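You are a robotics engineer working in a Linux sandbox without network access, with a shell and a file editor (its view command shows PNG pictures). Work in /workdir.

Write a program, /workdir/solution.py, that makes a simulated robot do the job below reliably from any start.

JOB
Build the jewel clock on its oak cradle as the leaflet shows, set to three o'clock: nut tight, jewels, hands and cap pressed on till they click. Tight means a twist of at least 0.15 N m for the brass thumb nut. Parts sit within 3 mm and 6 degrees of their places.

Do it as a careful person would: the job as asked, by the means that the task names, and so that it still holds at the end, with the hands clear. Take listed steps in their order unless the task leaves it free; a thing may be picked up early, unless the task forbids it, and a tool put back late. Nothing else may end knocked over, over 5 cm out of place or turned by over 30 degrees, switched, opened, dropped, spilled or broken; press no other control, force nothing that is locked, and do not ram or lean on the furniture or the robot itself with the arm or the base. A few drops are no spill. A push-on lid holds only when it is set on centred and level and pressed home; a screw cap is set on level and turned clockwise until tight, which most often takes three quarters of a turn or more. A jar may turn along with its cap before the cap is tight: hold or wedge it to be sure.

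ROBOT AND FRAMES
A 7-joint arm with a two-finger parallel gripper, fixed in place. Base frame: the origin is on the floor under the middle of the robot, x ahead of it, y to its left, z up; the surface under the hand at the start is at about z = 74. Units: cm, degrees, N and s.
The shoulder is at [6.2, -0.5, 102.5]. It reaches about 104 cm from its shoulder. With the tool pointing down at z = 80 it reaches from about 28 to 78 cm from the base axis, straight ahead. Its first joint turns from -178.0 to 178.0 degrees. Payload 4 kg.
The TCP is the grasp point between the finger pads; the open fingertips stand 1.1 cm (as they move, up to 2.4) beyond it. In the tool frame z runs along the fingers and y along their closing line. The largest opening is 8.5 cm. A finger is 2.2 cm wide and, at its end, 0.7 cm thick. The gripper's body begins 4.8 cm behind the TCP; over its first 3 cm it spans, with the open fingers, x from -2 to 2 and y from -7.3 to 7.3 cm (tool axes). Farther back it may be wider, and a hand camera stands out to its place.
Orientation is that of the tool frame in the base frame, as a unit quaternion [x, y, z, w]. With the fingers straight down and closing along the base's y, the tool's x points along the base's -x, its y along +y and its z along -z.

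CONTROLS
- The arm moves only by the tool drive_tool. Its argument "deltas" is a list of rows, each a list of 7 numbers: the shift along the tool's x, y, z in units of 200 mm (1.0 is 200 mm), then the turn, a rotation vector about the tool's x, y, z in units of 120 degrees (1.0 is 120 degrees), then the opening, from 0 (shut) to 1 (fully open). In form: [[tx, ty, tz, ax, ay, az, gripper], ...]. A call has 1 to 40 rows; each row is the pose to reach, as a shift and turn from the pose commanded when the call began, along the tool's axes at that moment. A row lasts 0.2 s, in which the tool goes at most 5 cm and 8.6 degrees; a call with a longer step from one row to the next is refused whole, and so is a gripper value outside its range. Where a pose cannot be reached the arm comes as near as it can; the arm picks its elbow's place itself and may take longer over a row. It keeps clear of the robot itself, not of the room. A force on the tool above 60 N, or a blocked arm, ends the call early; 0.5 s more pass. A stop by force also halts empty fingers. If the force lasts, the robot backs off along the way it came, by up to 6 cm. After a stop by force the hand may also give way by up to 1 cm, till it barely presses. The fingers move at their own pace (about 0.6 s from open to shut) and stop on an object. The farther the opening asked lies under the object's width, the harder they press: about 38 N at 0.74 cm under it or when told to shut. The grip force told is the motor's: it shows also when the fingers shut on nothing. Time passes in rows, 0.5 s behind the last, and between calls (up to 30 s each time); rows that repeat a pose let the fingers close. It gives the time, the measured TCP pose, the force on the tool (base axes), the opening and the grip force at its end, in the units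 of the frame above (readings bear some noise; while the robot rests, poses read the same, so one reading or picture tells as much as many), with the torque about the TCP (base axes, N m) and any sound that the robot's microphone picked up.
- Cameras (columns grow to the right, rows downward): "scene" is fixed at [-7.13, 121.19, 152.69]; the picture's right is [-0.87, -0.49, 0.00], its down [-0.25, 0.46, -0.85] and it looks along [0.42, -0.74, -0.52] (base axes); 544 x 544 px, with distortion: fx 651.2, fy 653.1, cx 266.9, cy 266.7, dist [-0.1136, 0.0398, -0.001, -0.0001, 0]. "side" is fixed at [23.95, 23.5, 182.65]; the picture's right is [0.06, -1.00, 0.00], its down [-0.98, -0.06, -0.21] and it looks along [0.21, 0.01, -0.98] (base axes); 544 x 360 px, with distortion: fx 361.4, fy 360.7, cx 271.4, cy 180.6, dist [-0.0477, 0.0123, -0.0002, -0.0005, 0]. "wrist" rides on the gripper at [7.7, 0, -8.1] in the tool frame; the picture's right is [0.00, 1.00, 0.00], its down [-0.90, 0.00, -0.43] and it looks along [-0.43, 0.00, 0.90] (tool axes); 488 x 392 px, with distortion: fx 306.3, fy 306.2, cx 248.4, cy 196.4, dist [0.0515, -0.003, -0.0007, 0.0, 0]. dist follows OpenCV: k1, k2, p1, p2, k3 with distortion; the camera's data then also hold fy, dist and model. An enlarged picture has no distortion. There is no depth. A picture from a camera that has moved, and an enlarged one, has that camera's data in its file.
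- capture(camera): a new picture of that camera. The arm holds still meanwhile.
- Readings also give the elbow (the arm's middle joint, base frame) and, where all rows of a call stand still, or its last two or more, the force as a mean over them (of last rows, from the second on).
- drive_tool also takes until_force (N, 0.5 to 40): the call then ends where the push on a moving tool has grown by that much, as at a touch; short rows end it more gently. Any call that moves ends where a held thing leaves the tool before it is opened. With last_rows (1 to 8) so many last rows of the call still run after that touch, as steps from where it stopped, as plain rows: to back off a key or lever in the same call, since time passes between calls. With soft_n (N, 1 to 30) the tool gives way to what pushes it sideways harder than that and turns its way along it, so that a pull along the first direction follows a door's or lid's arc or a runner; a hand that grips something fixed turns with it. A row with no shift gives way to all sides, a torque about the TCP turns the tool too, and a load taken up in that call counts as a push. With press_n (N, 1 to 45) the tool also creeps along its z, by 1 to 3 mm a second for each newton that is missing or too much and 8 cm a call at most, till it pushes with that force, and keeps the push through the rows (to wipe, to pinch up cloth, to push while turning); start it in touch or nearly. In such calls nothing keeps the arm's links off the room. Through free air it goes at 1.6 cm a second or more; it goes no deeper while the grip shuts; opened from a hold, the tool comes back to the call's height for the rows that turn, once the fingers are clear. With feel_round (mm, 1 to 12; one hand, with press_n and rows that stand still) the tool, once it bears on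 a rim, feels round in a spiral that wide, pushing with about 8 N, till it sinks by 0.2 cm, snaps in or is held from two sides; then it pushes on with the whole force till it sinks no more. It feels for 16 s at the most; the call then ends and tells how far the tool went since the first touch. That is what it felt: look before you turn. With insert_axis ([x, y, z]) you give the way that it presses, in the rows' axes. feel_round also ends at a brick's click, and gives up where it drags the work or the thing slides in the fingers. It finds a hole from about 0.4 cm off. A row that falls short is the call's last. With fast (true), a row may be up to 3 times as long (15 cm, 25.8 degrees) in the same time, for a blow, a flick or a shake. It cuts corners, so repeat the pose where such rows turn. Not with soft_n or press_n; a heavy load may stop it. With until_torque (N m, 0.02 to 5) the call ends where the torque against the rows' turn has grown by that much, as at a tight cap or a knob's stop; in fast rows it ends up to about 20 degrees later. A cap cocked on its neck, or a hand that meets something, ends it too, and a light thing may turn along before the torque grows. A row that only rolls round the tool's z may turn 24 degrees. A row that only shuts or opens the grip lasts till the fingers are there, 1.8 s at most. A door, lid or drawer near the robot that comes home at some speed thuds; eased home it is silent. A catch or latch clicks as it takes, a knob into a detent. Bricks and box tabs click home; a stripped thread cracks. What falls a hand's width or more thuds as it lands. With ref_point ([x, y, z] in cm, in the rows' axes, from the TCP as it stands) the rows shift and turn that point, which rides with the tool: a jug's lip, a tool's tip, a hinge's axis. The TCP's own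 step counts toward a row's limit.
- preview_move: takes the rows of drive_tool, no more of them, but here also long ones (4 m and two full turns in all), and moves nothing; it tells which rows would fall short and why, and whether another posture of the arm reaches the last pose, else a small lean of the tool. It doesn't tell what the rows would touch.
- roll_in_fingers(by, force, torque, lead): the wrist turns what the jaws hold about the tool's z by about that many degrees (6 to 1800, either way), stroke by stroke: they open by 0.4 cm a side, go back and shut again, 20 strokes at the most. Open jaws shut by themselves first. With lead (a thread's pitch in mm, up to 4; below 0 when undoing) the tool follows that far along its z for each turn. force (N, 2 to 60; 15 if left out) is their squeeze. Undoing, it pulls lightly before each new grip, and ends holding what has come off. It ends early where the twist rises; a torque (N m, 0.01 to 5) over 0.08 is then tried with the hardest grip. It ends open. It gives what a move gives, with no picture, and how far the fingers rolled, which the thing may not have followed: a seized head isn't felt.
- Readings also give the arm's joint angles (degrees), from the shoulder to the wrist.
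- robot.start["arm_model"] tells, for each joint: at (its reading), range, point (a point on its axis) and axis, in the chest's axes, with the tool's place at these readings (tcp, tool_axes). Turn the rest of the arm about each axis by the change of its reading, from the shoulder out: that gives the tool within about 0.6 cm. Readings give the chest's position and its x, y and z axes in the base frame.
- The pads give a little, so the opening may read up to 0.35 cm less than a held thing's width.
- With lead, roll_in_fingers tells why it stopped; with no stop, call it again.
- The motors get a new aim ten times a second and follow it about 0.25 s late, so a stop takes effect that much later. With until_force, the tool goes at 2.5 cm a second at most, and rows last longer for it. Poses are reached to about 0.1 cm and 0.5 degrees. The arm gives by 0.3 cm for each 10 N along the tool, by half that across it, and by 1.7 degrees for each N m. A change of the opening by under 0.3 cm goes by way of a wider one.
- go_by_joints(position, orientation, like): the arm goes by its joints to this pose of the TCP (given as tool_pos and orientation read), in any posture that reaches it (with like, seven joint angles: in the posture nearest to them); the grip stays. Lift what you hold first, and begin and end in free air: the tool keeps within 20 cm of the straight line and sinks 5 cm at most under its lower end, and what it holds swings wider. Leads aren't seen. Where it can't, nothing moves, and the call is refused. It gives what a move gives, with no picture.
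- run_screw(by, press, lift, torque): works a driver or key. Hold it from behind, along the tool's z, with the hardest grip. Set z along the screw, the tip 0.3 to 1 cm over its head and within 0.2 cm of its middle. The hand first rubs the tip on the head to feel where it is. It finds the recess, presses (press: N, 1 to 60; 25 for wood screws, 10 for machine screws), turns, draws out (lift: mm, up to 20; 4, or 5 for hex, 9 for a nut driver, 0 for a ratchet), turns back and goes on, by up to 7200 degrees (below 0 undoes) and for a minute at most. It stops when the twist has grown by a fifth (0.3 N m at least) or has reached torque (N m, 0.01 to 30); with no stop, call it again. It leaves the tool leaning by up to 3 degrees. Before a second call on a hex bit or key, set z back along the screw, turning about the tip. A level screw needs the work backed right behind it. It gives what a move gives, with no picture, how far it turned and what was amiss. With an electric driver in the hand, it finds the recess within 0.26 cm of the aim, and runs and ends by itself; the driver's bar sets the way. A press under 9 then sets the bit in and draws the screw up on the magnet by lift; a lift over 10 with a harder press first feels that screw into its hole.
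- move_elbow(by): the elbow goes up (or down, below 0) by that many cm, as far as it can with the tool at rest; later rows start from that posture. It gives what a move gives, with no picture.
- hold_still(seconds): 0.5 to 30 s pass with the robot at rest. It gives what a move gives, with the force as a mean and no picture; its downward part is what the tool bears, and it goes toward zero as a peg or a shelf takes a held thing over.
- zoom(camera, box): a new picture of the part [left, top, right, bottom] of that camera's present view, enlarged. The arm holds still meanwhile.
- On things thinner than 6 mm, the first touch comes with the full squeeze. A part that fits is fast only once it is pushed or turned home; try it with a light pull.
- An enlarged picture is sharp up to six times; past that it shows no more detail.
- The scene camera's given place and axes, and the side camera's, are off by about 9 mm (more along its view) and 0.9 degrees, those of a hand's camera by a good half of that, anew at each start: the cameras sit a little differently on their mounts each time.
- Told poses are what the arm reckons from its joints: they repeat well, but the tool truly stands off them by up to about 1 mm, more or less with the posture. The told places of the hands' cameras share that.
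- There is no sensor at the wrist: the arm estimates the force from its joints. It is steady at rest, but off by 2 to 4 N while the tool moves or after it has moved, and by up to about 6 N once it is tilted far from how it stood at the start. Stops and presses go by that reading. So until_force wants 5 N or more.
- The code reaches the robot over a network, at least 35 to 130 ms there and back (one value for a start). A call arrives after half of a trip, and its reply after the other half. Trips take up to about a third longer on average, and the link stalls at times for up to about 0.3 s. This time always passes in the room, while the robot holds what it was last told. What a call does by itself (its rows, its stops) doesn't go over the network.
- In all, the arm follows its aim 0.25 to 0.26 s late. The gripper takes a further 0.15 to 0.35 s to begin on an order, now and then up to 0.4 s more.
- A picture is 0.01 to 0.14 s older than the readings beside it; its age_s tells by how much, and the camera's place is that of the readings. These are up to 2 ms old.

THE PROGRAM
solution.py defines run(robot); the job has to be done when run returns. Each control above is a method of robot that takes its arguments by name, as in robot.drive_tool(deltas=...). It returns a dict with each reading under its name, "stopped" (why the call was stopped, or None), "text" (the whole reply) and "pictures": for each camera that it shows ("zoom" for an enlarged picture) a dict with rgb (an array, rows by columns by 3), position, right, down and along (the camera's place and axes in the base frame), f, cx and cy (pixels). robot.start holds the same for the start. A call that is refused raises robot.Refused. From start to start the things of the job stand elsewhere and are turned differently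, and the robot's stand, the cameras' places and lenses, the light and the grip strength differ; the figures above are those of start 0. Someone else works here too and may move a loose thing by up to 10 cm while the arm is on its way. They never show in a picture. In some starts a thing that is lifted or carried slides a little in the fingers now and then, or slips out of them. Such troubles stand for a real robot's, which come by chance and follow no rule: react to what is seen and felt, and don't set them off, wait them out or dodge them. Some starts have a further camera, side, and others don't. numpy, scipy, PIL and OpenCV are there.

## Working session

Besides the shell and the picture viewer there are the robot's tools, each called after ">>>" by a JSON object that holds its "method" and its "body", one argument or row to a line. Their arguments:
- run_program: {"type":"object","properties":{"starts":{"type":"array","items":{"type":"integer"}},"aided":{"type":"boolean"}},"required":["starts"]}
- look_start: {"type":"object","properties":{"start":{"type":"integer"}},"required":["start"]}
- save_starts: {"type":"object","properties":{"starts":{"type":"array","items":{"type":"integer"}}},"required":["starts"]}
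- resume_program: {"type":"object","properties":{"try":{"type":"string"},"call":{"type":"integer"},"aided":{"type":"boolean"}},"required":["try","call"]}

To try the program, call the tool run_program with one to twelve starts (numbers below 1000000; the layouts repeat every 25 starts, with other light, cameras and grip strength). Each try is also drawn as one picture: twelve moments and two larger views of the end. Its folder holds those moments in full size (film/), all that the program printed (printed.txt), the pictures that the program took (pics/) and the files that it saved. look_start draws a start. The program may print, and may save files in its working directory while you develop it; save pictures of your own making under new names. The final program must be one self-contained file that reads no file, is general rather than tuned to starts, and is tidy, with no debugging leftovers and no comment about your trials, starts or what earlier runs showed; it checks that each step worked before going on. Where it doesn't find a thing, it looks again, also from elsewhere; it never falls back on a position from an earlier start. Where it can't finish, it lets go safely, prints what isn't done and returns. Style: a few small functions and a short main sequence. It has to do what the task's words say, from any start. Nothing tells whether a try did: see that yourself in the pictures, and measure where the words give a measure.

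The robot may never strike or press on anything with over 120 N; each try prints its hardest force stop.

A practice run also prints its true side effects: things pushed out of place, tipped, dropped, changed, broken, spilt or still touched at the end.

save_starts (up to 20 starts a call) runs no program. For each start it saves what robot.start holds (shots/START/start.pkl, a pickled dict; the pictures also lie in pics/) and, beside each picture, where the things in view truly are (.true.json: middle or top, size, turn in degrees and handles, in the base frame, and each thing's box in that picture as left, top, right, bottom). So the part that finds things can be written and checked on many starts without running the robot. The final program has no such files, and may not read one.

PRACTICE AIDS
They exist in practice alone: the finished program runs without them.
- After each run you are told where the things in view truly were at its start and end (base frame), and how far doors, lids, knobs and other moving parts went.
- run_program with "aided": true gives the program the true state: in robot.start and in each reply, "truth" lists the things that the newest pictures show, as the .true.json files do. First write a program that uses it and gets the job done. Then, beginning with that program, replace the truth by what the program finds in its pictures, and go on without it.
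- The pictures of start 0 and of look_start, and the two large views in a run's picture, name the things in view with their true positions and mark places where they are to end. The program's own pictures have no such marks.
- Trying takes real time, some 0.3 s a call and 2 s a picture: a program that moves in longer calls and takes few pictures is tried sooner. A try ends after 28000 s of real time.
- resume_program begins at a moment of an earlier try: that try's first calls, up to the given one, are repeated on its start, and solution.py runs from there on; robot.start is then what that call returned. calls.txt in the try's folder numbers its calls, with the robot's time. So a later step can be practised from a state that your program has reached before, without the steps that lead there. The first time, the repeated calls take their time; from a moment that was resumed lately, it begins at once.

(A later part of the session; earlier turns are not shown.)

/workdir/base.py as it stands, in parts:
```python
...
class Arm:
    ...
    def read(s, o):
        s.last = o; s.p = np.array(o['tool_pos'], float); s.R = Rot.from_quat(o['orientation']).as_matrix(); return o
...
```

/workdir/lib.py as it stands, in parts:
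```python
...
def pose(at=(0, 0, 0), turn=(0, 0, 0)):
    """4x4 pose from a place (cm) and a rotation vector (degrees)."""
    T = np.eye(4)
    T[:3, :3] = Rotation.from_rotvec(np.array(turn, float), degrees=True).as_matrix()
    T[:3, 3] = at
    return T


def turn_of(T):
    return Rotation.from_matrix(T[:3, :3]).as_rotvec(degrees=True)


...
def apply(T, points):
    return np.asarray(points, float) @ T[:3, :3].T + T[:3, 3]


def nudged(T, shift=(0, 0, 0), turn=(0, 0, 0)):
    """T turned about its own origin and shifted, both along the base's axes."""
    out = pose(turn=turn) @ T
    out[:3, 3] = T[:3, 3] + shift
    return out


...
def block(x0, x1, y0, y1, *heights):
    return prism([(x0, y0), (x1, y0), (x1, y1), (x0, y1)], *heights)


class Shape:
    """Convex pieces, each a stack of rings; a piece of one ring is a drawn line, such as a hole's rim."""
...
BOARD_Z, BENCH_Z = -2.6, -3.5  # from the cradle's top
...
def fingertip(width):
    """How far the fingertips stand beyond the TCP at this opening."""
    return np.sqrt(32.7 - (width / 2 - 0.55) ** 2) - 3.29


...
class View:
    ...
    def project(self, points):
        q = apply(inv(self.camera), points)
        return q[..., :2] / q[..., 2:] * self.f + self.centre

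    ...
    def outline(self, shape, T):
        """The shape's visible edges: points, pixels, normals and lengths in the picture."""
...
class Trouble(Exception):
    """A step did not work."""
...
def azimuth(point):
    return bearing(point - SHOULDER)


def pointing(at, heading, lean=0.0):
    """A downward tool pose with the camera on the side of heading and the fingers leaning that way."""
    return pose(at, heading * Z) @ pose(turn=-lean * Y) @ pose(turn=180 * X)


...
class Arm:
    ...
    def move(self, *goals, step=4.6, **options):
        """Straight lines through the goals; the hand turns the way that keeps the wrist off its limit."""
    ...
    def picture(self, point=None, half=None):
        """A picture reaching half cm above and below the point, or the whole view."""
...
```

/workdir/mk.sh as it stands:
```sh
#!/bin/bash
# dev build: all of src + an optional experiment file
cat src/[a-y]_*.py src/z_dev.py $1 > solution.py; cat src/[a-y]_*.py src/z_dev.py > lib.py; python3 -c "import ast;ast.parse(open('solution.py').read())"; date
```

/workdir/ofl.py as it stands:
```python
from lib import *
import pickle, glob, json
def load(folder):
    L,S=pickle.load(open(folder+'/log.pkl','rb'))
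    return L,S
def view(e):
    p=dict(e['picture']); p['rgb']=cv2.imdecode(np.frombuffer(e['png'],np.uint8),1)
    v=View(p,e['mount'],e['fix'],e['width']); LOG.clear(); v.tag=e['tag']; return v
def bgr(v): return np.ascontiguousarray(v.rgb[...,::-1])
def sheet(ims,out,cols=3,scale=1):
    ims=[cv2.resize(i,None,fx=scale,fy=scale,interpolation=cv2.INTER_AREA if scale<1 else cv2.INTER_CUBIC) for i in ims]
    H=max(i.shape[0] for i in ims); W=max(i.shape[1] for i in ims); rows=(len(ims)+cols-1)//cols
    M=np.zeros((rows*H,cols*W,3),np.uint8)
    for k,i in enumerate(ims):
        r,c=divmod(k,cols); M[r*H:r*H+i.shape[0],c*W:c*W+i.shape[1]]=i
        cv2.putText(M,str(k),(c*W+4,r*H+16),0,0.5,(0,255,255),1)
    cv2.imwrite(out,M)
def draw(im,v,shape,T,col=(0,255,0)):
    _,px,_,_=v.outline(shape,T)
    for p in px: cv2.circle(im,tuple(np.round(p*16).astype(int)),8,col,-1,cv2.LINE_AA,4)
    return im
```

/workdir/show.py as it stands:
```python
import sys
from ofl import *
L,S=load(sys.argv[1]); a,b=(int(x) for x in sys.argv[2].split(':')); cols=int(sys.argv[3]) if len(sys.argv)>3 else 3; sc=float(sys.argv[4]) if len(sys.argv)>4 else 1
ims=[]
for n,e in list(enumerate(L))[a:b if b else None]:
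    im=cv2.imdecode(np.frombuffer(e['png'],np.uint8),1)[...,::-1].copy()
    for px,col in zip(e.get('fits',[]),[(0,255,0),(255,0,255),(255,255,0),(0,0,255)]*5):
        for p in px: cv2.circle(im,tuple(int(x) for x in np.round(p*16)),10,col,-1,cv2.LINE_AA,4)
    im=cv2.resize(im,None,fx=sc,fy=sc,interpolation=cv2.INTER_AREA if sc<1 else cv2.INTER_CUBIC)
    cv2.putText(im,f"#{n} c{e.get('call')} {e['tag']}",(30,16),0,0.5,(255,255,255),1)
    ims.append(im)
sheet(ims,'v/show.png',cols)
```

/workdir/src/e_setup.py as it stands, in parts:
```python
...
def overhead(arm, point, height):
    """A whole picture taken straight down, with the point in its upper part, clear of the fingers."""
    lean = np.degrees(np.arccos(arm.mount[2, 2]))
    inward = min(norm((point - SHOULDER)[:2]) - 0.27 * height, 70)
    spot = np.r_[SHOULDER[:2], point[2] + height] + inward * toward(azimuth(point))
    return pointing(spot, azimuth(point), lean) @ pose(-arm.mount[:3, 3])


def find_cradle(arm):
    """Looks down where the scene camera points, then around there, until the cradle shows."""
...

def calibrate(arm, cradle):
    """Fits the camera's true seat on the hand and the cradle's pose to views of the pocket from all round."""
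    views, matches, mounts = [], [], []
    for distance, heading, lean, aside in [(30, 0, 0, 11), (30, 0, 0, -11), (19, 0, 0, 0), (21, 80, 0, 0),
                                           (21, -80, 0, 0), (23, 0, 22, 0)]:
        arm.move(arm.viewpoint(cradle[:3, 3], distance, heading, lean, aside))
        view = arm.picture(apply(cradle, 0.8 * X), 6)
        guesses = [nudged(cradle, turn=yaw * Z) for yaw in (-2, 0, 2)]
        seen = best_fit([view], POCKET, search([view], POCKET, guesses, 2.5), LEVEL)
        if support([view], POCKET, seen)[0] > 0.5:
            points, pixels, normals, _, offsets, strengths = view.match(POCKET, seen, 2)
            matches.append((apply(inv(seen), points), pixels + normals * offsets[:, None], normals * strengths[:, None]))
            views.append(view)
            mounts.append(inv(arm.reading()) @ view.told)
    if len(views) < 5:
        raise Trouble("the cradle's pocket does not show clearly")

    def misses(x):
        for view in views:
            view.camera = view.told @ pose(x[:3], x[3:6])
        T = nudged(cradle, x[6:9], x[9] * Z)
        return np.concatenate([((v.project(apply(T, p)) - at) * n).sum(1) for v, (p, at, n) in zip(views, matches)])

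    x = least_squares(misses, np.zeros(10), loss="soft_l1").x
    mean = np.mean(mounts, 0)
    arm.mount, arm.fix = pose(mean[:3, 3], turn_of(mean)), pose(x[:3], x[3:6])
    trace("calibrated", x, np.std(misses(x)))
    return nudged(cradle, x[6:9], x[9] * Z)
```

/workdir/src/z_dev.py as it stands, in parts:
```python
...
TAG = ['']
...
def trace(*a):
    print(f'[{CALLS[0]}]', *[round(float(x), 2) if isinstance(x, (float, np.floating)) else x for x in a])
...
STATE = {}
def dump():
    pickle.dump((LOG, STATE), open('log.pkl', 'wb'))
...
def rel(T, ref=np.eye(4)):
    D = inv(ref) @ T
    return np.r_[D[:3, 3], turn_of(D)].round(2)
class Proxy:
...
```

>>> {"method": "run_program", "body": {
  "starts": [0]
}}

```text
start 0: the program ran to its end; ended at 54 s after 35 calls; force stops 0; side effects: clock movement is still touched; picture: runs/010_start0/film.png
truly, at the start (base frame, cm): black clock movement middle [47.7, 58.7, 78.5], turned -95.0 degrees; red rubber ring middle [43.0, 44.0, 76.1], turned -90.0 degrees; cream clock face middle [62.9, 42.0, 75.7], turned 9.0 degrees; silver washer middle [43.0, 50.0, 76.1], turned -90.0 degrees; brass thumb nut middle [37.1, 55.9, 74.4], turned -55.0 degrees; red jewel middle [63.4, -15.9, 75.7], turned -130.0 degrees; orange jewel middle [47.7, -8.4, 75.7], turned -103.0 degrees; yellow jewel middle [37.0, 27.2, 74.8], turned -175.0 degrees; green jewel middle [69.9, -13.3, 75.7], turned -29.0 degrees; blue jewel middle [59.5, -15.9, 75.7], turned 106.0 degrees; purple jewel middle [41.3, 28.2, 75.7], turned -153.0 degrees; red jewel middle [55.0, -17.2, 75.7], turned 173.0 degrees; orange jewel middle [48.3, 0.4, 75.7], turned -13.0 degrees; yellow jewel middle [35.7, 16.4, 74.8], turned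 34.0 degrees; green jewel middle [35.5, 22.2, 74.8], turned -125.0 degrees; blue jewel middle [35.8, -1.5, 74.8], turned 3.0 degrees
truly, at the end (base frame, cm): black clock movement middle [55.2, 19.7, 81.0], turned -92.0 degrees; red rubber ring middle [43.0, 44.0, 76.1], turned -90.0 degrees; cream clock face middle [62.9, 42.0, 75.7], turned 9.0 degrees; silver washer middle [43.0, 50.0, 76.1], turned -90.0 degrees; brass thumb nut middle [37.1, 55.9, 74.4], turned -55.0 degrees; red jewel middle [63.4, -15.9, 75.7], turned -130.0 degrees; orange jewel middle [47.7, -8.4, 75.7], turned -103.0 degrees; yellow jewel middle [37.0, 27.2, 74.8], turned -175.0 degrees; green jewel middle [69.9, -13.3, 75.7], turned -29.0 degrees; blue jewel middle [59.5, -15.9, 75.7], turned 106.0 degrees; purple jewel middle [41.3, 28.2, 75.7], turned -153.0 degrees; red jewel middle [55.0, -17.2, 75.7], turned 173.0 degrees; orange jewel middle [48.3, 0.4, 75.7], turned -13.0 degrees; yellow jewel middle [35.7, 16.4, 74.8], turned 34.0 degrees; green jewel middle [35.5, 22.2, 74.8], turned -125.0 degrees; blue jewel middle [35.8, -1.5, 74.8], turned 3.0 degrees
f: [230.0, -230.0]
chest position: [-0.0, -0.0, 102.49]
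chest axes: [[1.0, 0.0, 0.0], [0.0, 1.0, 0.0], [0.0, 0.0, 1.0]]
stopped in row 15: the force on the tool changed by as much as was asked; the commanded pose now lies on the row's line, as far along as the tool got
[18] still [48.49, 19.62, 79.89] F [0.2, 1.0, 0.1] T [-0.18, 0.11, -0.14] w 0.0 30.5 None {'clock': 35.1, 'mean force': [0.12, 0.94, 0.22]}
[19] [ 48.51  19.67  79.92 175.74  38.57  -0.09]
[24] movement [46.88 58.85 75.16  0.03 -0.36 -4.56] (np.float64(0.8311842915870672), np.float64(1261.2175670394076))
[24] [  46.51   58.88   80.13 -156.03  -81.61  -11.41] True
[26] hover [-0.05  0.03  0.    0.    0.    0.04] (np.float64(0.8217391448568404), np.float64(758.8030817797182))
[27] down [46.43, 59.02, 80.15] F [0.9, 1.0, -0.3] T [-0.05, 0.13, -0.03] w 3.97 0.2 None {'clock': 44.8, "joints allow a turn about the tool's z of": [190.0, -200.0]}
[28] at [-0.   -0.01 -0.    0.   -0.    0.08] (np.float64(0.7745817753096573), np.float64(670.770321697519))
[29] shut [46.41, 59.01, 80.16] F [0.2, -0.2, 0.3] T [0.14, -0.03, 0.01] w 0.76 37.9 None {'clock': 46.7, 'mean force': [0.3, -0.22, -0.12], "joints allow a turn about the tool's z of": [190.0, -200.0]}
[30] up [46.47, 58.95, 88.18] F [1.3, -0.9, -2.3] T [0.14, 0.27, -0.11] w 0.76 38.4 None {'clock': 48.2, "joints allow a turn about the tool's z of": [180.0, -190.0]}
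[31] over [54.18, 19.79, 84.14] F [-0.4, -0.6, 1.2] T [0.21, -0.05, -0.15] w 0.76 37.6 None {'clock': 51.0, "joints allow a turn about the tool's z of": [260.0, -190.0]}
[32] held [-0.08 -0.02  0.13 -2.3   1.07 -0.02] (np.float64(0.38334007445398455), np.float64(103.86070335845426))
[32] pocket [-0.01  0.05  0.   -0.   -0.   -0.2 ] (np.float64(0.8896569990094575), np.float64(271.6079440629471))
[33] close [54.14, 19.66, 82.8] F [-0.2, 1.4, 2.1] T [-0.21, 0.11, -0.24] w 0.76 37.9 None {'clock': 52.6, "joints allow a turn about the tool's z of": [260.0, -190.0]}
[34] in [54.26, 19.64, 82.63] F [0.5, -0.6, 1.0] T [0.13, 0.2, -0.06] w 0.76 38.3 stopped in row 6: the force on the tool changed by as much as was asked; the commanded pose now lies on the row's line, as far along as the tool got {'clock': 54.4, "joints allow a turn about the tool's z of": [260.0, -190.0], 'stopped in row 6': "the force on the tool changed by as much as was asked; the commanded pose now lies on the row's line, as far along as the tool got"}
[34] [0.1  0.03 2.11 0.13 0.14 0.01]
[35] [0.16 0.11 2.11 0.15 0.19 0.05]
```

```bash
cd /workdir && head -c 2500 runs/010_start0/printed.txt; python3 show.py runs/010_start0 7:0 4 0.9
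```

```text
[14] calibrated [-0.12  0.65  0.05 -0.15 -0.01  0.04 -0.78 -0.16 -0.09  0.04] 0.62
[14] [54.51 19.64 77.59 -0.    0.    0.08]
[16] above [48.46, 19.59, 80.97] F [-1.0, 0.2, -0.5] T [0.04, -0.05, 0.03] w 0.0 30.6 None {'clock': 30.4, 'mean force': [-0.86, 0.31, -0.52], "joints allow a turn about the tool's z of": [230.0, -230.0]}
[17] touch [48.48, 19.62, 79.89] F [0.0, 0.8, 0.5] T [-0.14, 0.08, -0.13] w 0.0 30.7 stopped in row 15: the force on the tool changed by as much as was asked; the commanded pose now lies on the row's line, as far along as the tool got {'clock': 34.1, "joints allow a turn about the tool's z of": [230.0, -230.0], 'stopped in row 15': "the force on the tool changed by as much as was asked; the commanded pose now lies on the row's line, as far along as the tool got"}
clock: 34.1
tool_pos: [48.48, 19.62, 79.89]
orientation: [0.977, 0.214, -0.001, 0.001]
force: [0.0, 0.8, 0.5]
wrist_torque: [-0.14, 0.08, -0.13]
grip_width: 0.0
gripper_force: 30.7
joint angles: [20.2, 39.8, -6.8, 100.6, 6.9, 40.1, -6.1]
elbow: [31.41, 8.81, 134.89]
joints allow a turn about the tool's z of: [230.0, -230.0]
chest position: [-0.0, -0.0, 102.49]
chest axes: [[1.0, 0.0, 0.0], [0.0, 1.0, 0.0], [0.0, 0.0, 1.0]]
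stopped in row 15: the force on the tool changed by as much as was asked; the commanded pose now lies on the row's line, as far along as the tool got
[18] still [48.49, 19.62, 79.89] F [0.2, 1.0, 0.1] T [-0.18, 0.11, -0.14] w 0.0 30.5 None {'clock': 35.1, 'mean force': [0.12, 0.94, 0.22]}
[19] [ 48.51  19.67  79.92 175.74  38.57  -0.09]
[24] movement [46.88 58.85 75.16  0.03 -0.36 -4.56] (np.float64(0.8311842915870672), np.float64(1261.2175670394076))
[24] [  46.51   58.88   80.13 -156.03  -81.61  -11.41] True
[26] hover [-0.05  0.03  0.    0.    0.    0.04] (np.float64(0.8217391448568404), np.float64(758.8030817797182))
[27] down [46.43, 59.02, 80.15] F [0.9, 1.0, -0.3] T [-0.05, 0.13, -0.03] w 3.97 0.2 None {'clock': 44.8, "joints allow a turn about the tool's z of": [190.0, -200.0]}
[28] at [-0.   -0.01 -0.    0.   -0.    0.08] (np.float64(0.7745817753096573), np.float64(670.770321697519))
[29] shut [46.41, 59.01, 80.16] F [0.2, -0.2, 0.3] T [0.14, -0.03, 0.01] w 0.76 37.9 None {'clock': 46.7, 'mean force': [0.3, -0.22, -0.12], "joints allow a turn about the tool's z of": [190.0, -200.0]}
[30] up [46.47, 58.95, 88.18] F [1.3, -0.9, -2.3] T [0.14, 0.27, -0.11] w 0.76 38.4 None {'clock': 48.2, "joints allow a turn about the tool's z of": [180.0, -190.0]
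```

View /workdir/v/show.png

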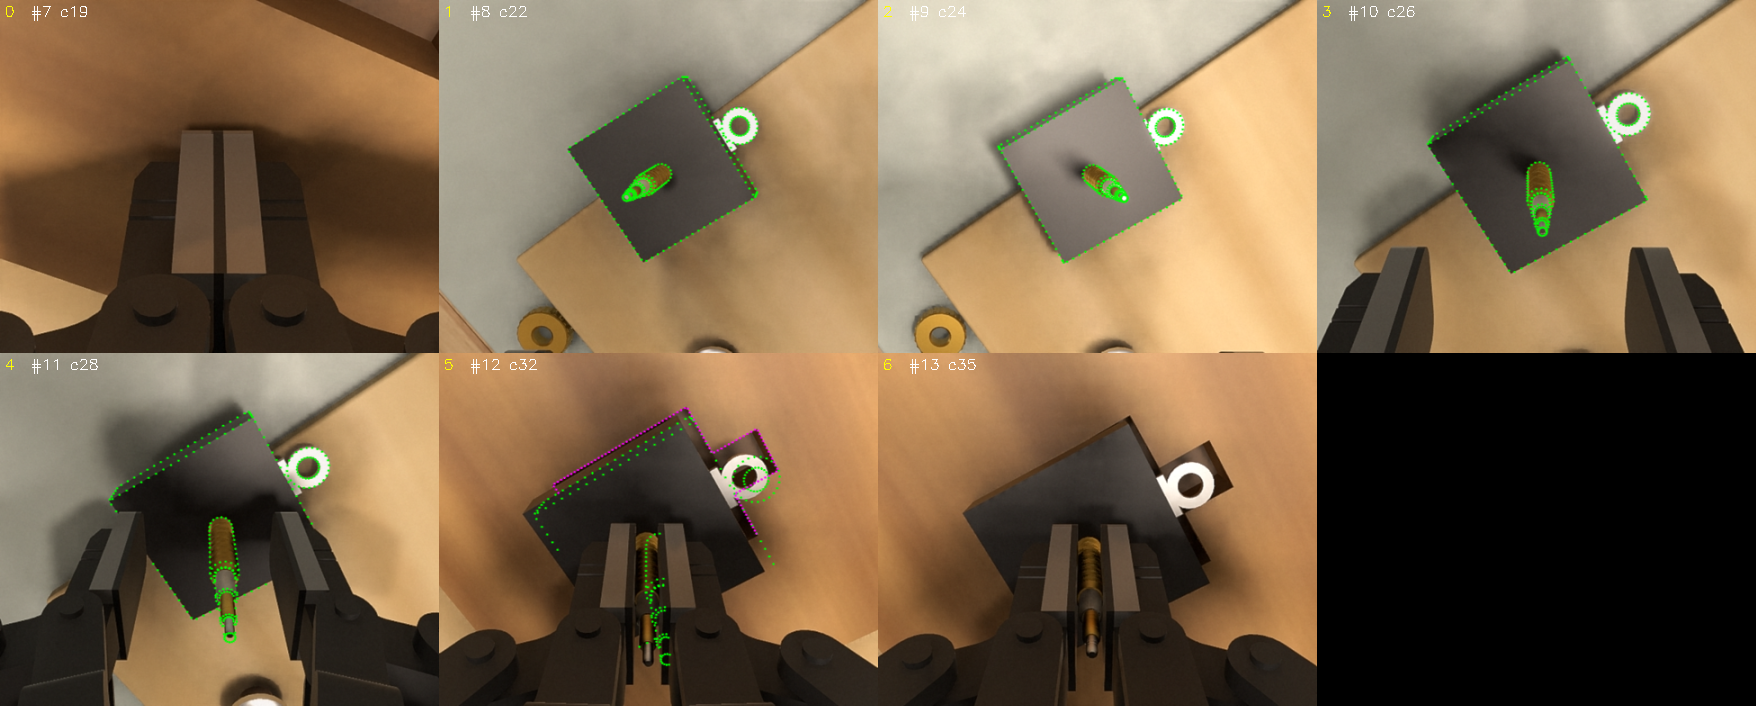

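```bash
cd /workdir && python3 -c "
import json
for s in range(13):
    t=json.load(open(f'shots/{s}/pics/000_scene.true.json'))['things']
    print(s, sorted(set(round(x['foot_top_z'][0],1) for x in t)))
"
python3 -c "
from ofl import *
L,S=load('runs/010_start0')
ims=[]
for n in (0,10,11,7):
    v=view(L[n]); im=cv2.resize(bgr(v),None,fx=2,fy=2,interpolation=cv2.INTER_CUBIC); im=(255*(im/255.)**0.6).astype(np.uint8)
    w=L[n]['width']; tip=fingertip(w)
    F=Shape(*[block(-1.1,1.1,s*w/2,s*(w/2+0.75),tip-3.75,tip) for s in (1,-1)],step=0.3)
    v.covers=[]
    for p in v.outline(F,v.tool)[1]: cv2.circle(im,tuple(int(x) for x in np.round((p*2+.5)*16)),14,(0,255,0),-1,cv2.LINE_AA,4)
    ims.append(im[200:]); print(w)
sheet(ims,'v/a.png',2)
"
```

```text
0 [74.0, 74.9, 75.9]
1 [73.6, 74.0, 74.9, 75.9]
2 [73.8, 74.0, 74.9, 75.9]
3 [74.0, 74.9, 75.9]
4 [74.0, 74.9, 75.9]
5 [73.8, 74.0, 74.9, 75.9]
6 [73.9, 74.0, 74.9, 75.9]
7 [73.6, 74.0, 74.9, 75.9]
8 [73.7, 74.0, 74.9, 75.9]
9 [74.0, 74.9, 75.9]
10 [74.0, 74.9, 75.9]
11 [73.9, 74.0, 74.9, 75.9]
12 [74.0, 74.9, 75.9]
8.53
3.97
3.97
0.0
```

View /workdir/v/a.png

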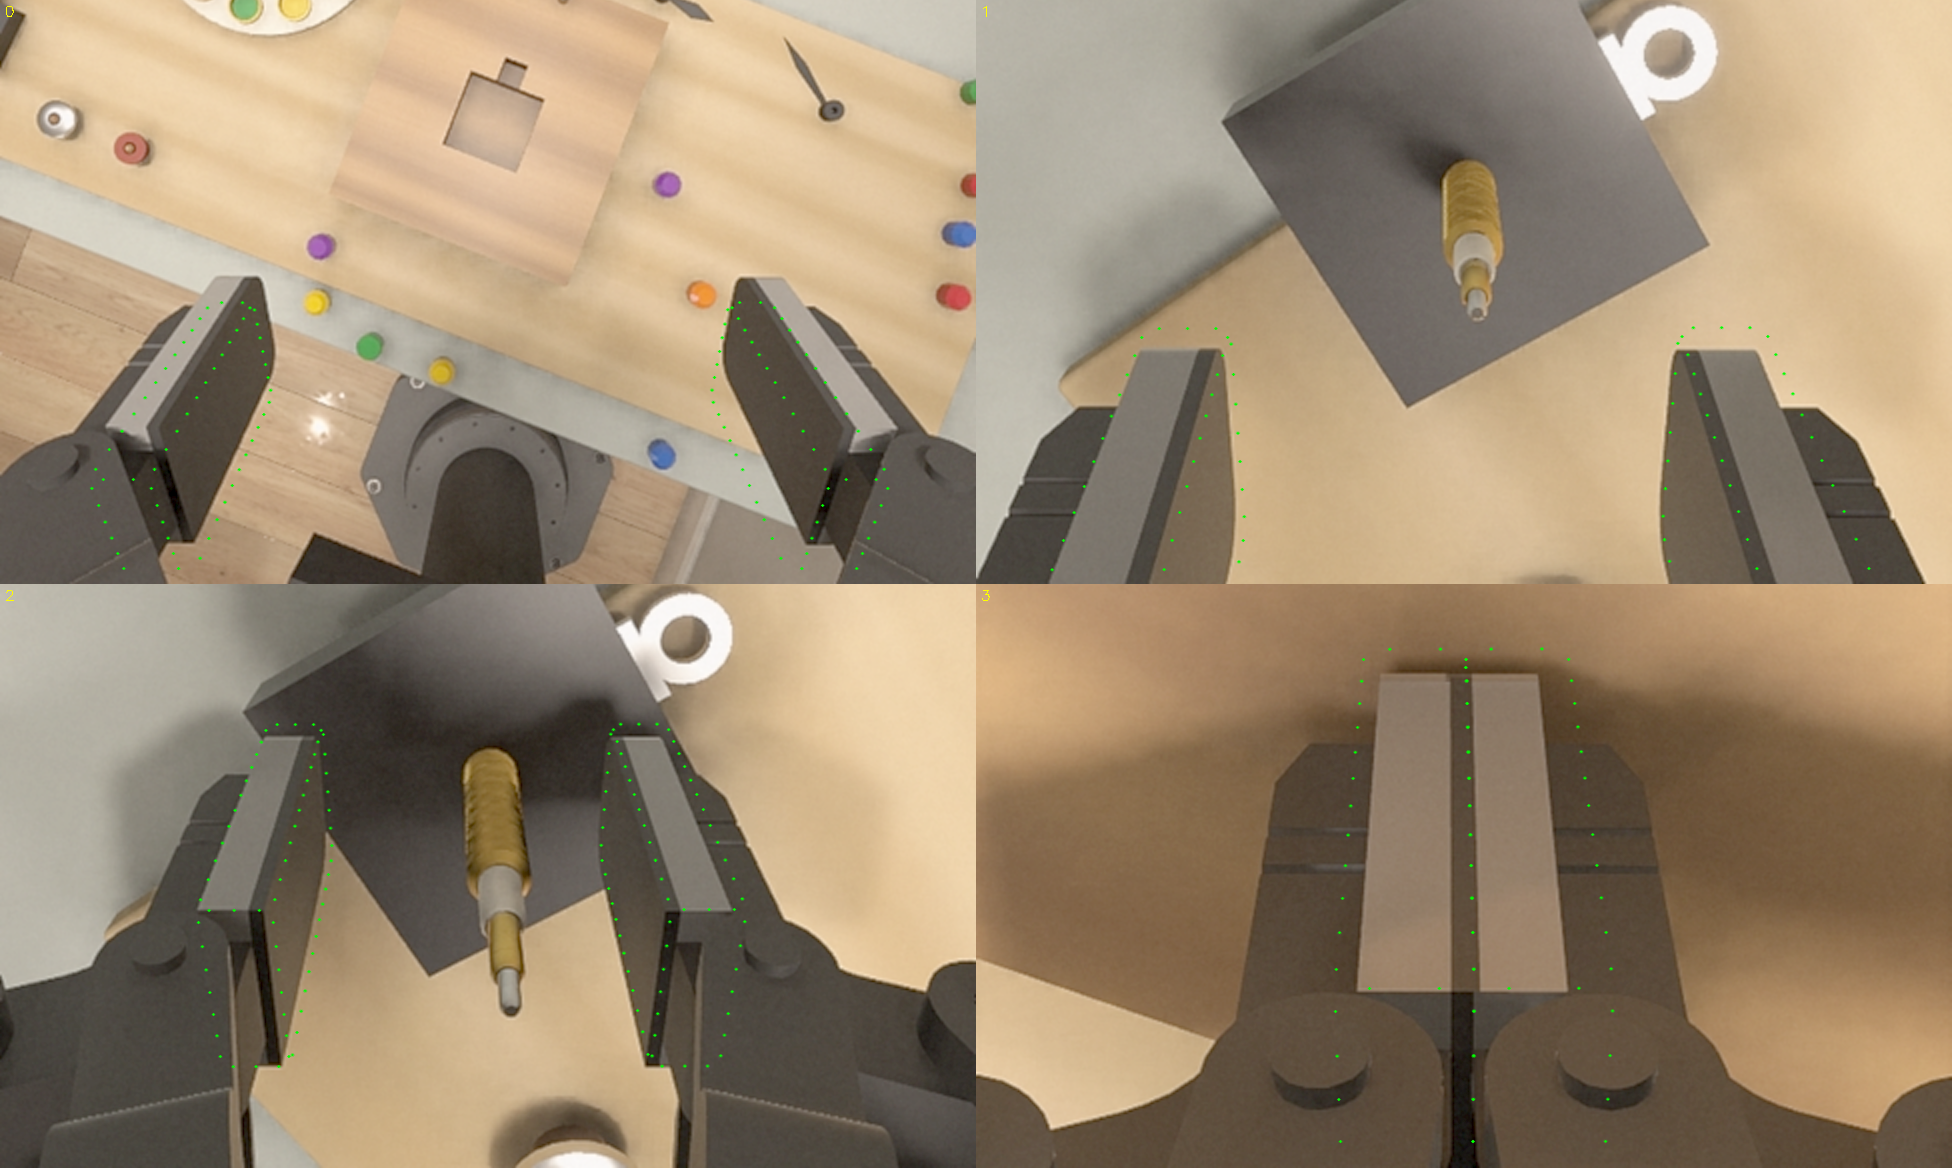

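```bash
cd /workdir && cat > t4.py <<'EOF'
from ofl import *
PER=8
def plan_view(v,cradle):
    g=np.stack(np.meshgrid(np.arange(24,-24,-1/PER),np.arange(52,-52,-1/PER),indexing='ij'),-1)
    pts=apply(cradle,np.insert(g,2,BOARD_Z+0.7,axis=-1))
    px=v.project(pts).astype(np.float32)
    return cv2.remap(v.rgb,px[...,0],px[...,1],cv2.INTER_LINEAR)
ims=[]
for s in (0,2,11):
    L,S=load(f'runs/009_start{s}')
    vs=[view(e) for e in L if e['tag']=='survey']
    P=np.array([plan_view(v,S['cradle']) for v in vs]).astype(float)
    w=(P.sum(-1)>0)[...,None]*1.0
    im=((P*w).sum(0)/(w.sum(0)+1e-9)).astype(np.uint8)[...,::-1].copy()
    for x in range(-20,21,10): cv2.line(im,(0,(24-x)*PER),(20,(24-x)*PER),(0,0,255))
    for y in range(-50,51,10): cv2.line(im,((52-y)*PER,0),((52-y)*PER,20),(0,0,255))
    ims.append(im)
sheet(ims,'v/a.png',2)
EOF
python3 t4.py
```

```text
(no output)
```

View /workdir/v/a.png

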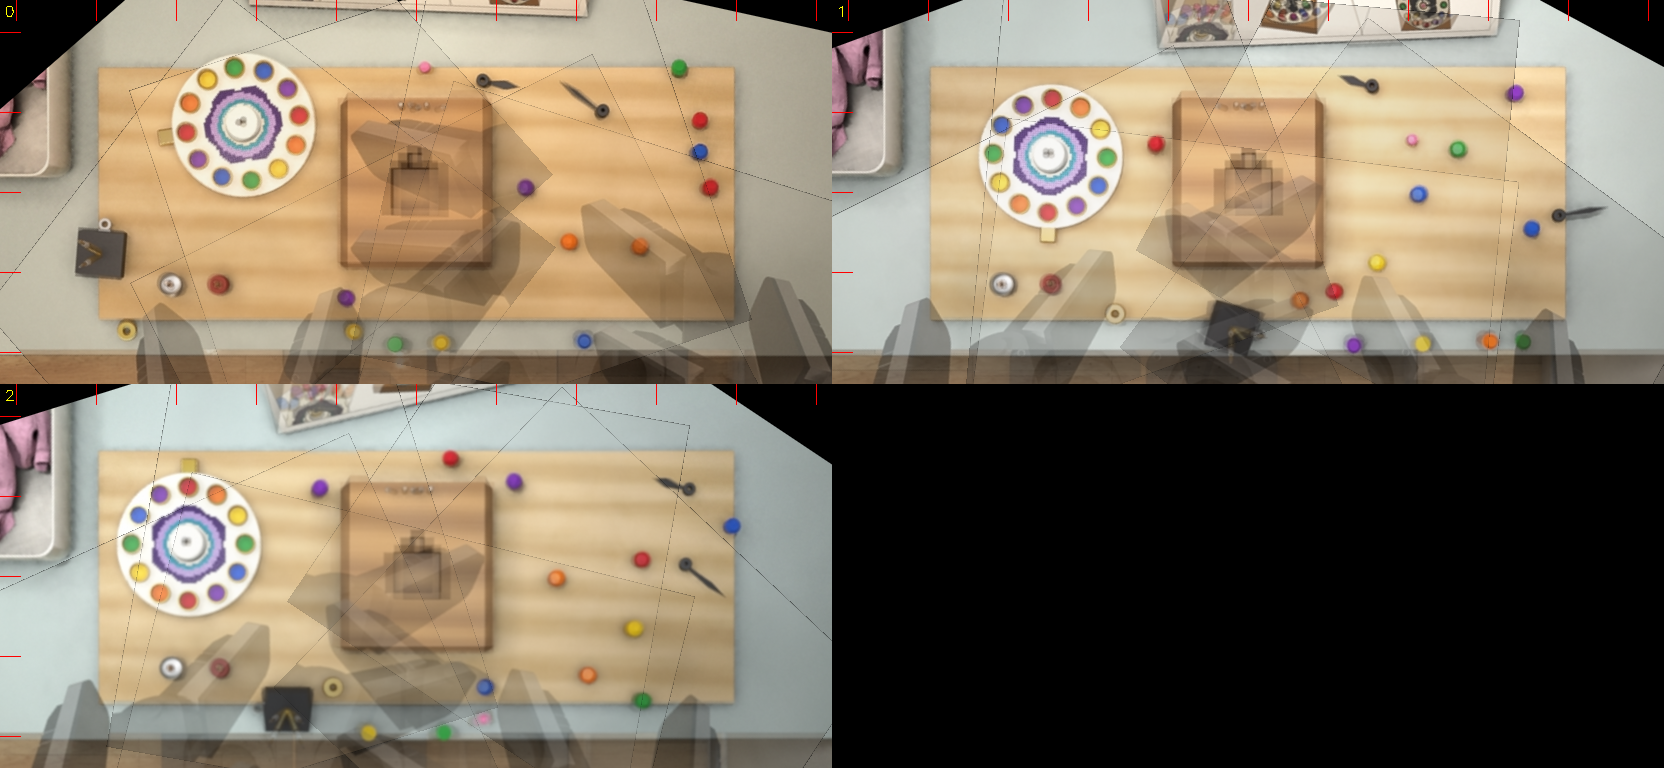

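```bash
cd /workdir && python3 - <<'EOF'
import re
s=open('src/e_setup.py').read()
s=s.replace('''    views, matches, mounts = [], [], []
    for distance''','''    views, matches, mounts = [], [], []
    for distance''')
s=s.replace('''    def misses(x):
        for view in views:
            view.camera = view.told @ pose(x[:3], x[3:6])
        T = nudged(cradle, x[6:9], x[9] * Z)
        return np.concatenate([((v.project(apply(T, p)) - at) * n).sum(1) for v, (p, at, n) in zip(views, matches)])

    x = least_squares(misses, np.zeros(10), loss="soft_l1").x
    mean = np.mean(mounts, 0)
    arm.mount, arm.fix = pose(mean[:3, 3], turn_of(mean)), pose(x[:3], x[3:6])
    trace("calibrated", x, np.std(misses(x)))
    return nudged(cradle, x[6:9], x[9] * Z)
''','''    def misses(x):
        for view in views:
            view.camera = view.told @ pose(x[:3], x[3:6])
        T = nudged(cradle, x[6:9], x[9] * Z)
        return np.concatenate([((v.project(apply(T, p)) - at) * n).sum(1) for v, (p, at, n) in zip(views, matches)])

    mean = np.mean(mounts, 0)
    arm.mount = pose(mean[:3, 3], turn_of(mean))
    x = least_squares(misses, np.zeros(10), loss="soft_l1").x
    trace("calibrated", x, np.std(misses(x)))
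    rise = feel_height(arm, apply(nudged(cradle, x[6:9], x[9] * Z), -6 * X)) - cradle[2, 3]
    x = np.insert(least_squares(lambda x: misses(np.insert(x, 8, rise)), np.delete(x, 8), loss="soft_l1").x, 8, rise)
    arm.fix = pose(x[:3], x[3:6])
    trace("calibrated", x, np.std(misses(x)))
    return nudged(cradle, x[6:9], x[9] * Z)
''')
s=s.replace('''def calibrate(arm''','''def feel_height(arm, point):
    """Touches a level surface near the point with shut fingers and returns its height."""
    arm.opening = 0
    above = pointing(point + (fingertip(0) + 0.7) * Z, azimuth(point))
    arm.move(nudged(above, 3 * Z), above)
    if not arm.move(nudged(above, -1.3 * Z), step=0.1, until_force=6)["stopped"]:
        raise Trouble("the cradle's top was not felt")
    height = arm.picture().tool[2, 3] - fingertip(0)
    arm.move(nudged(above, 6 * Z))
    return height


def calibrate(arm''')
open('src/e_setup.py','w').write(s)
EOF
cat > x1.py <<'EOF'
def run(robot):
    t=time.time()
    try:
        arm=Arm(Proxy(robot))
        TAG[0]='find'; cradle=find_cradle(arm)
        TAG[0]='calib'; cradle=calibrate(arm,cradle); trace(rel(cradle))
        STATE['cradle']=cradle
        TAG[0]='survey'; arm.opening=8.5
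        for x,y in [(8,0),(8,32),(-11,32),(-11,0),(-11,-32),(8,-32)]:
            arm.move(overhead(arm,apply(cradle,[x,y,BOARD_Z]),42)); arm.picture()
        trace(arm.reply['clock'],time.time()-t)
    except Exception: traceback.print_exc()
    dump()
EOF
./mk.sh x1.py
```

```text
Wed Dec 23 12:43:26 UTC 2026
```

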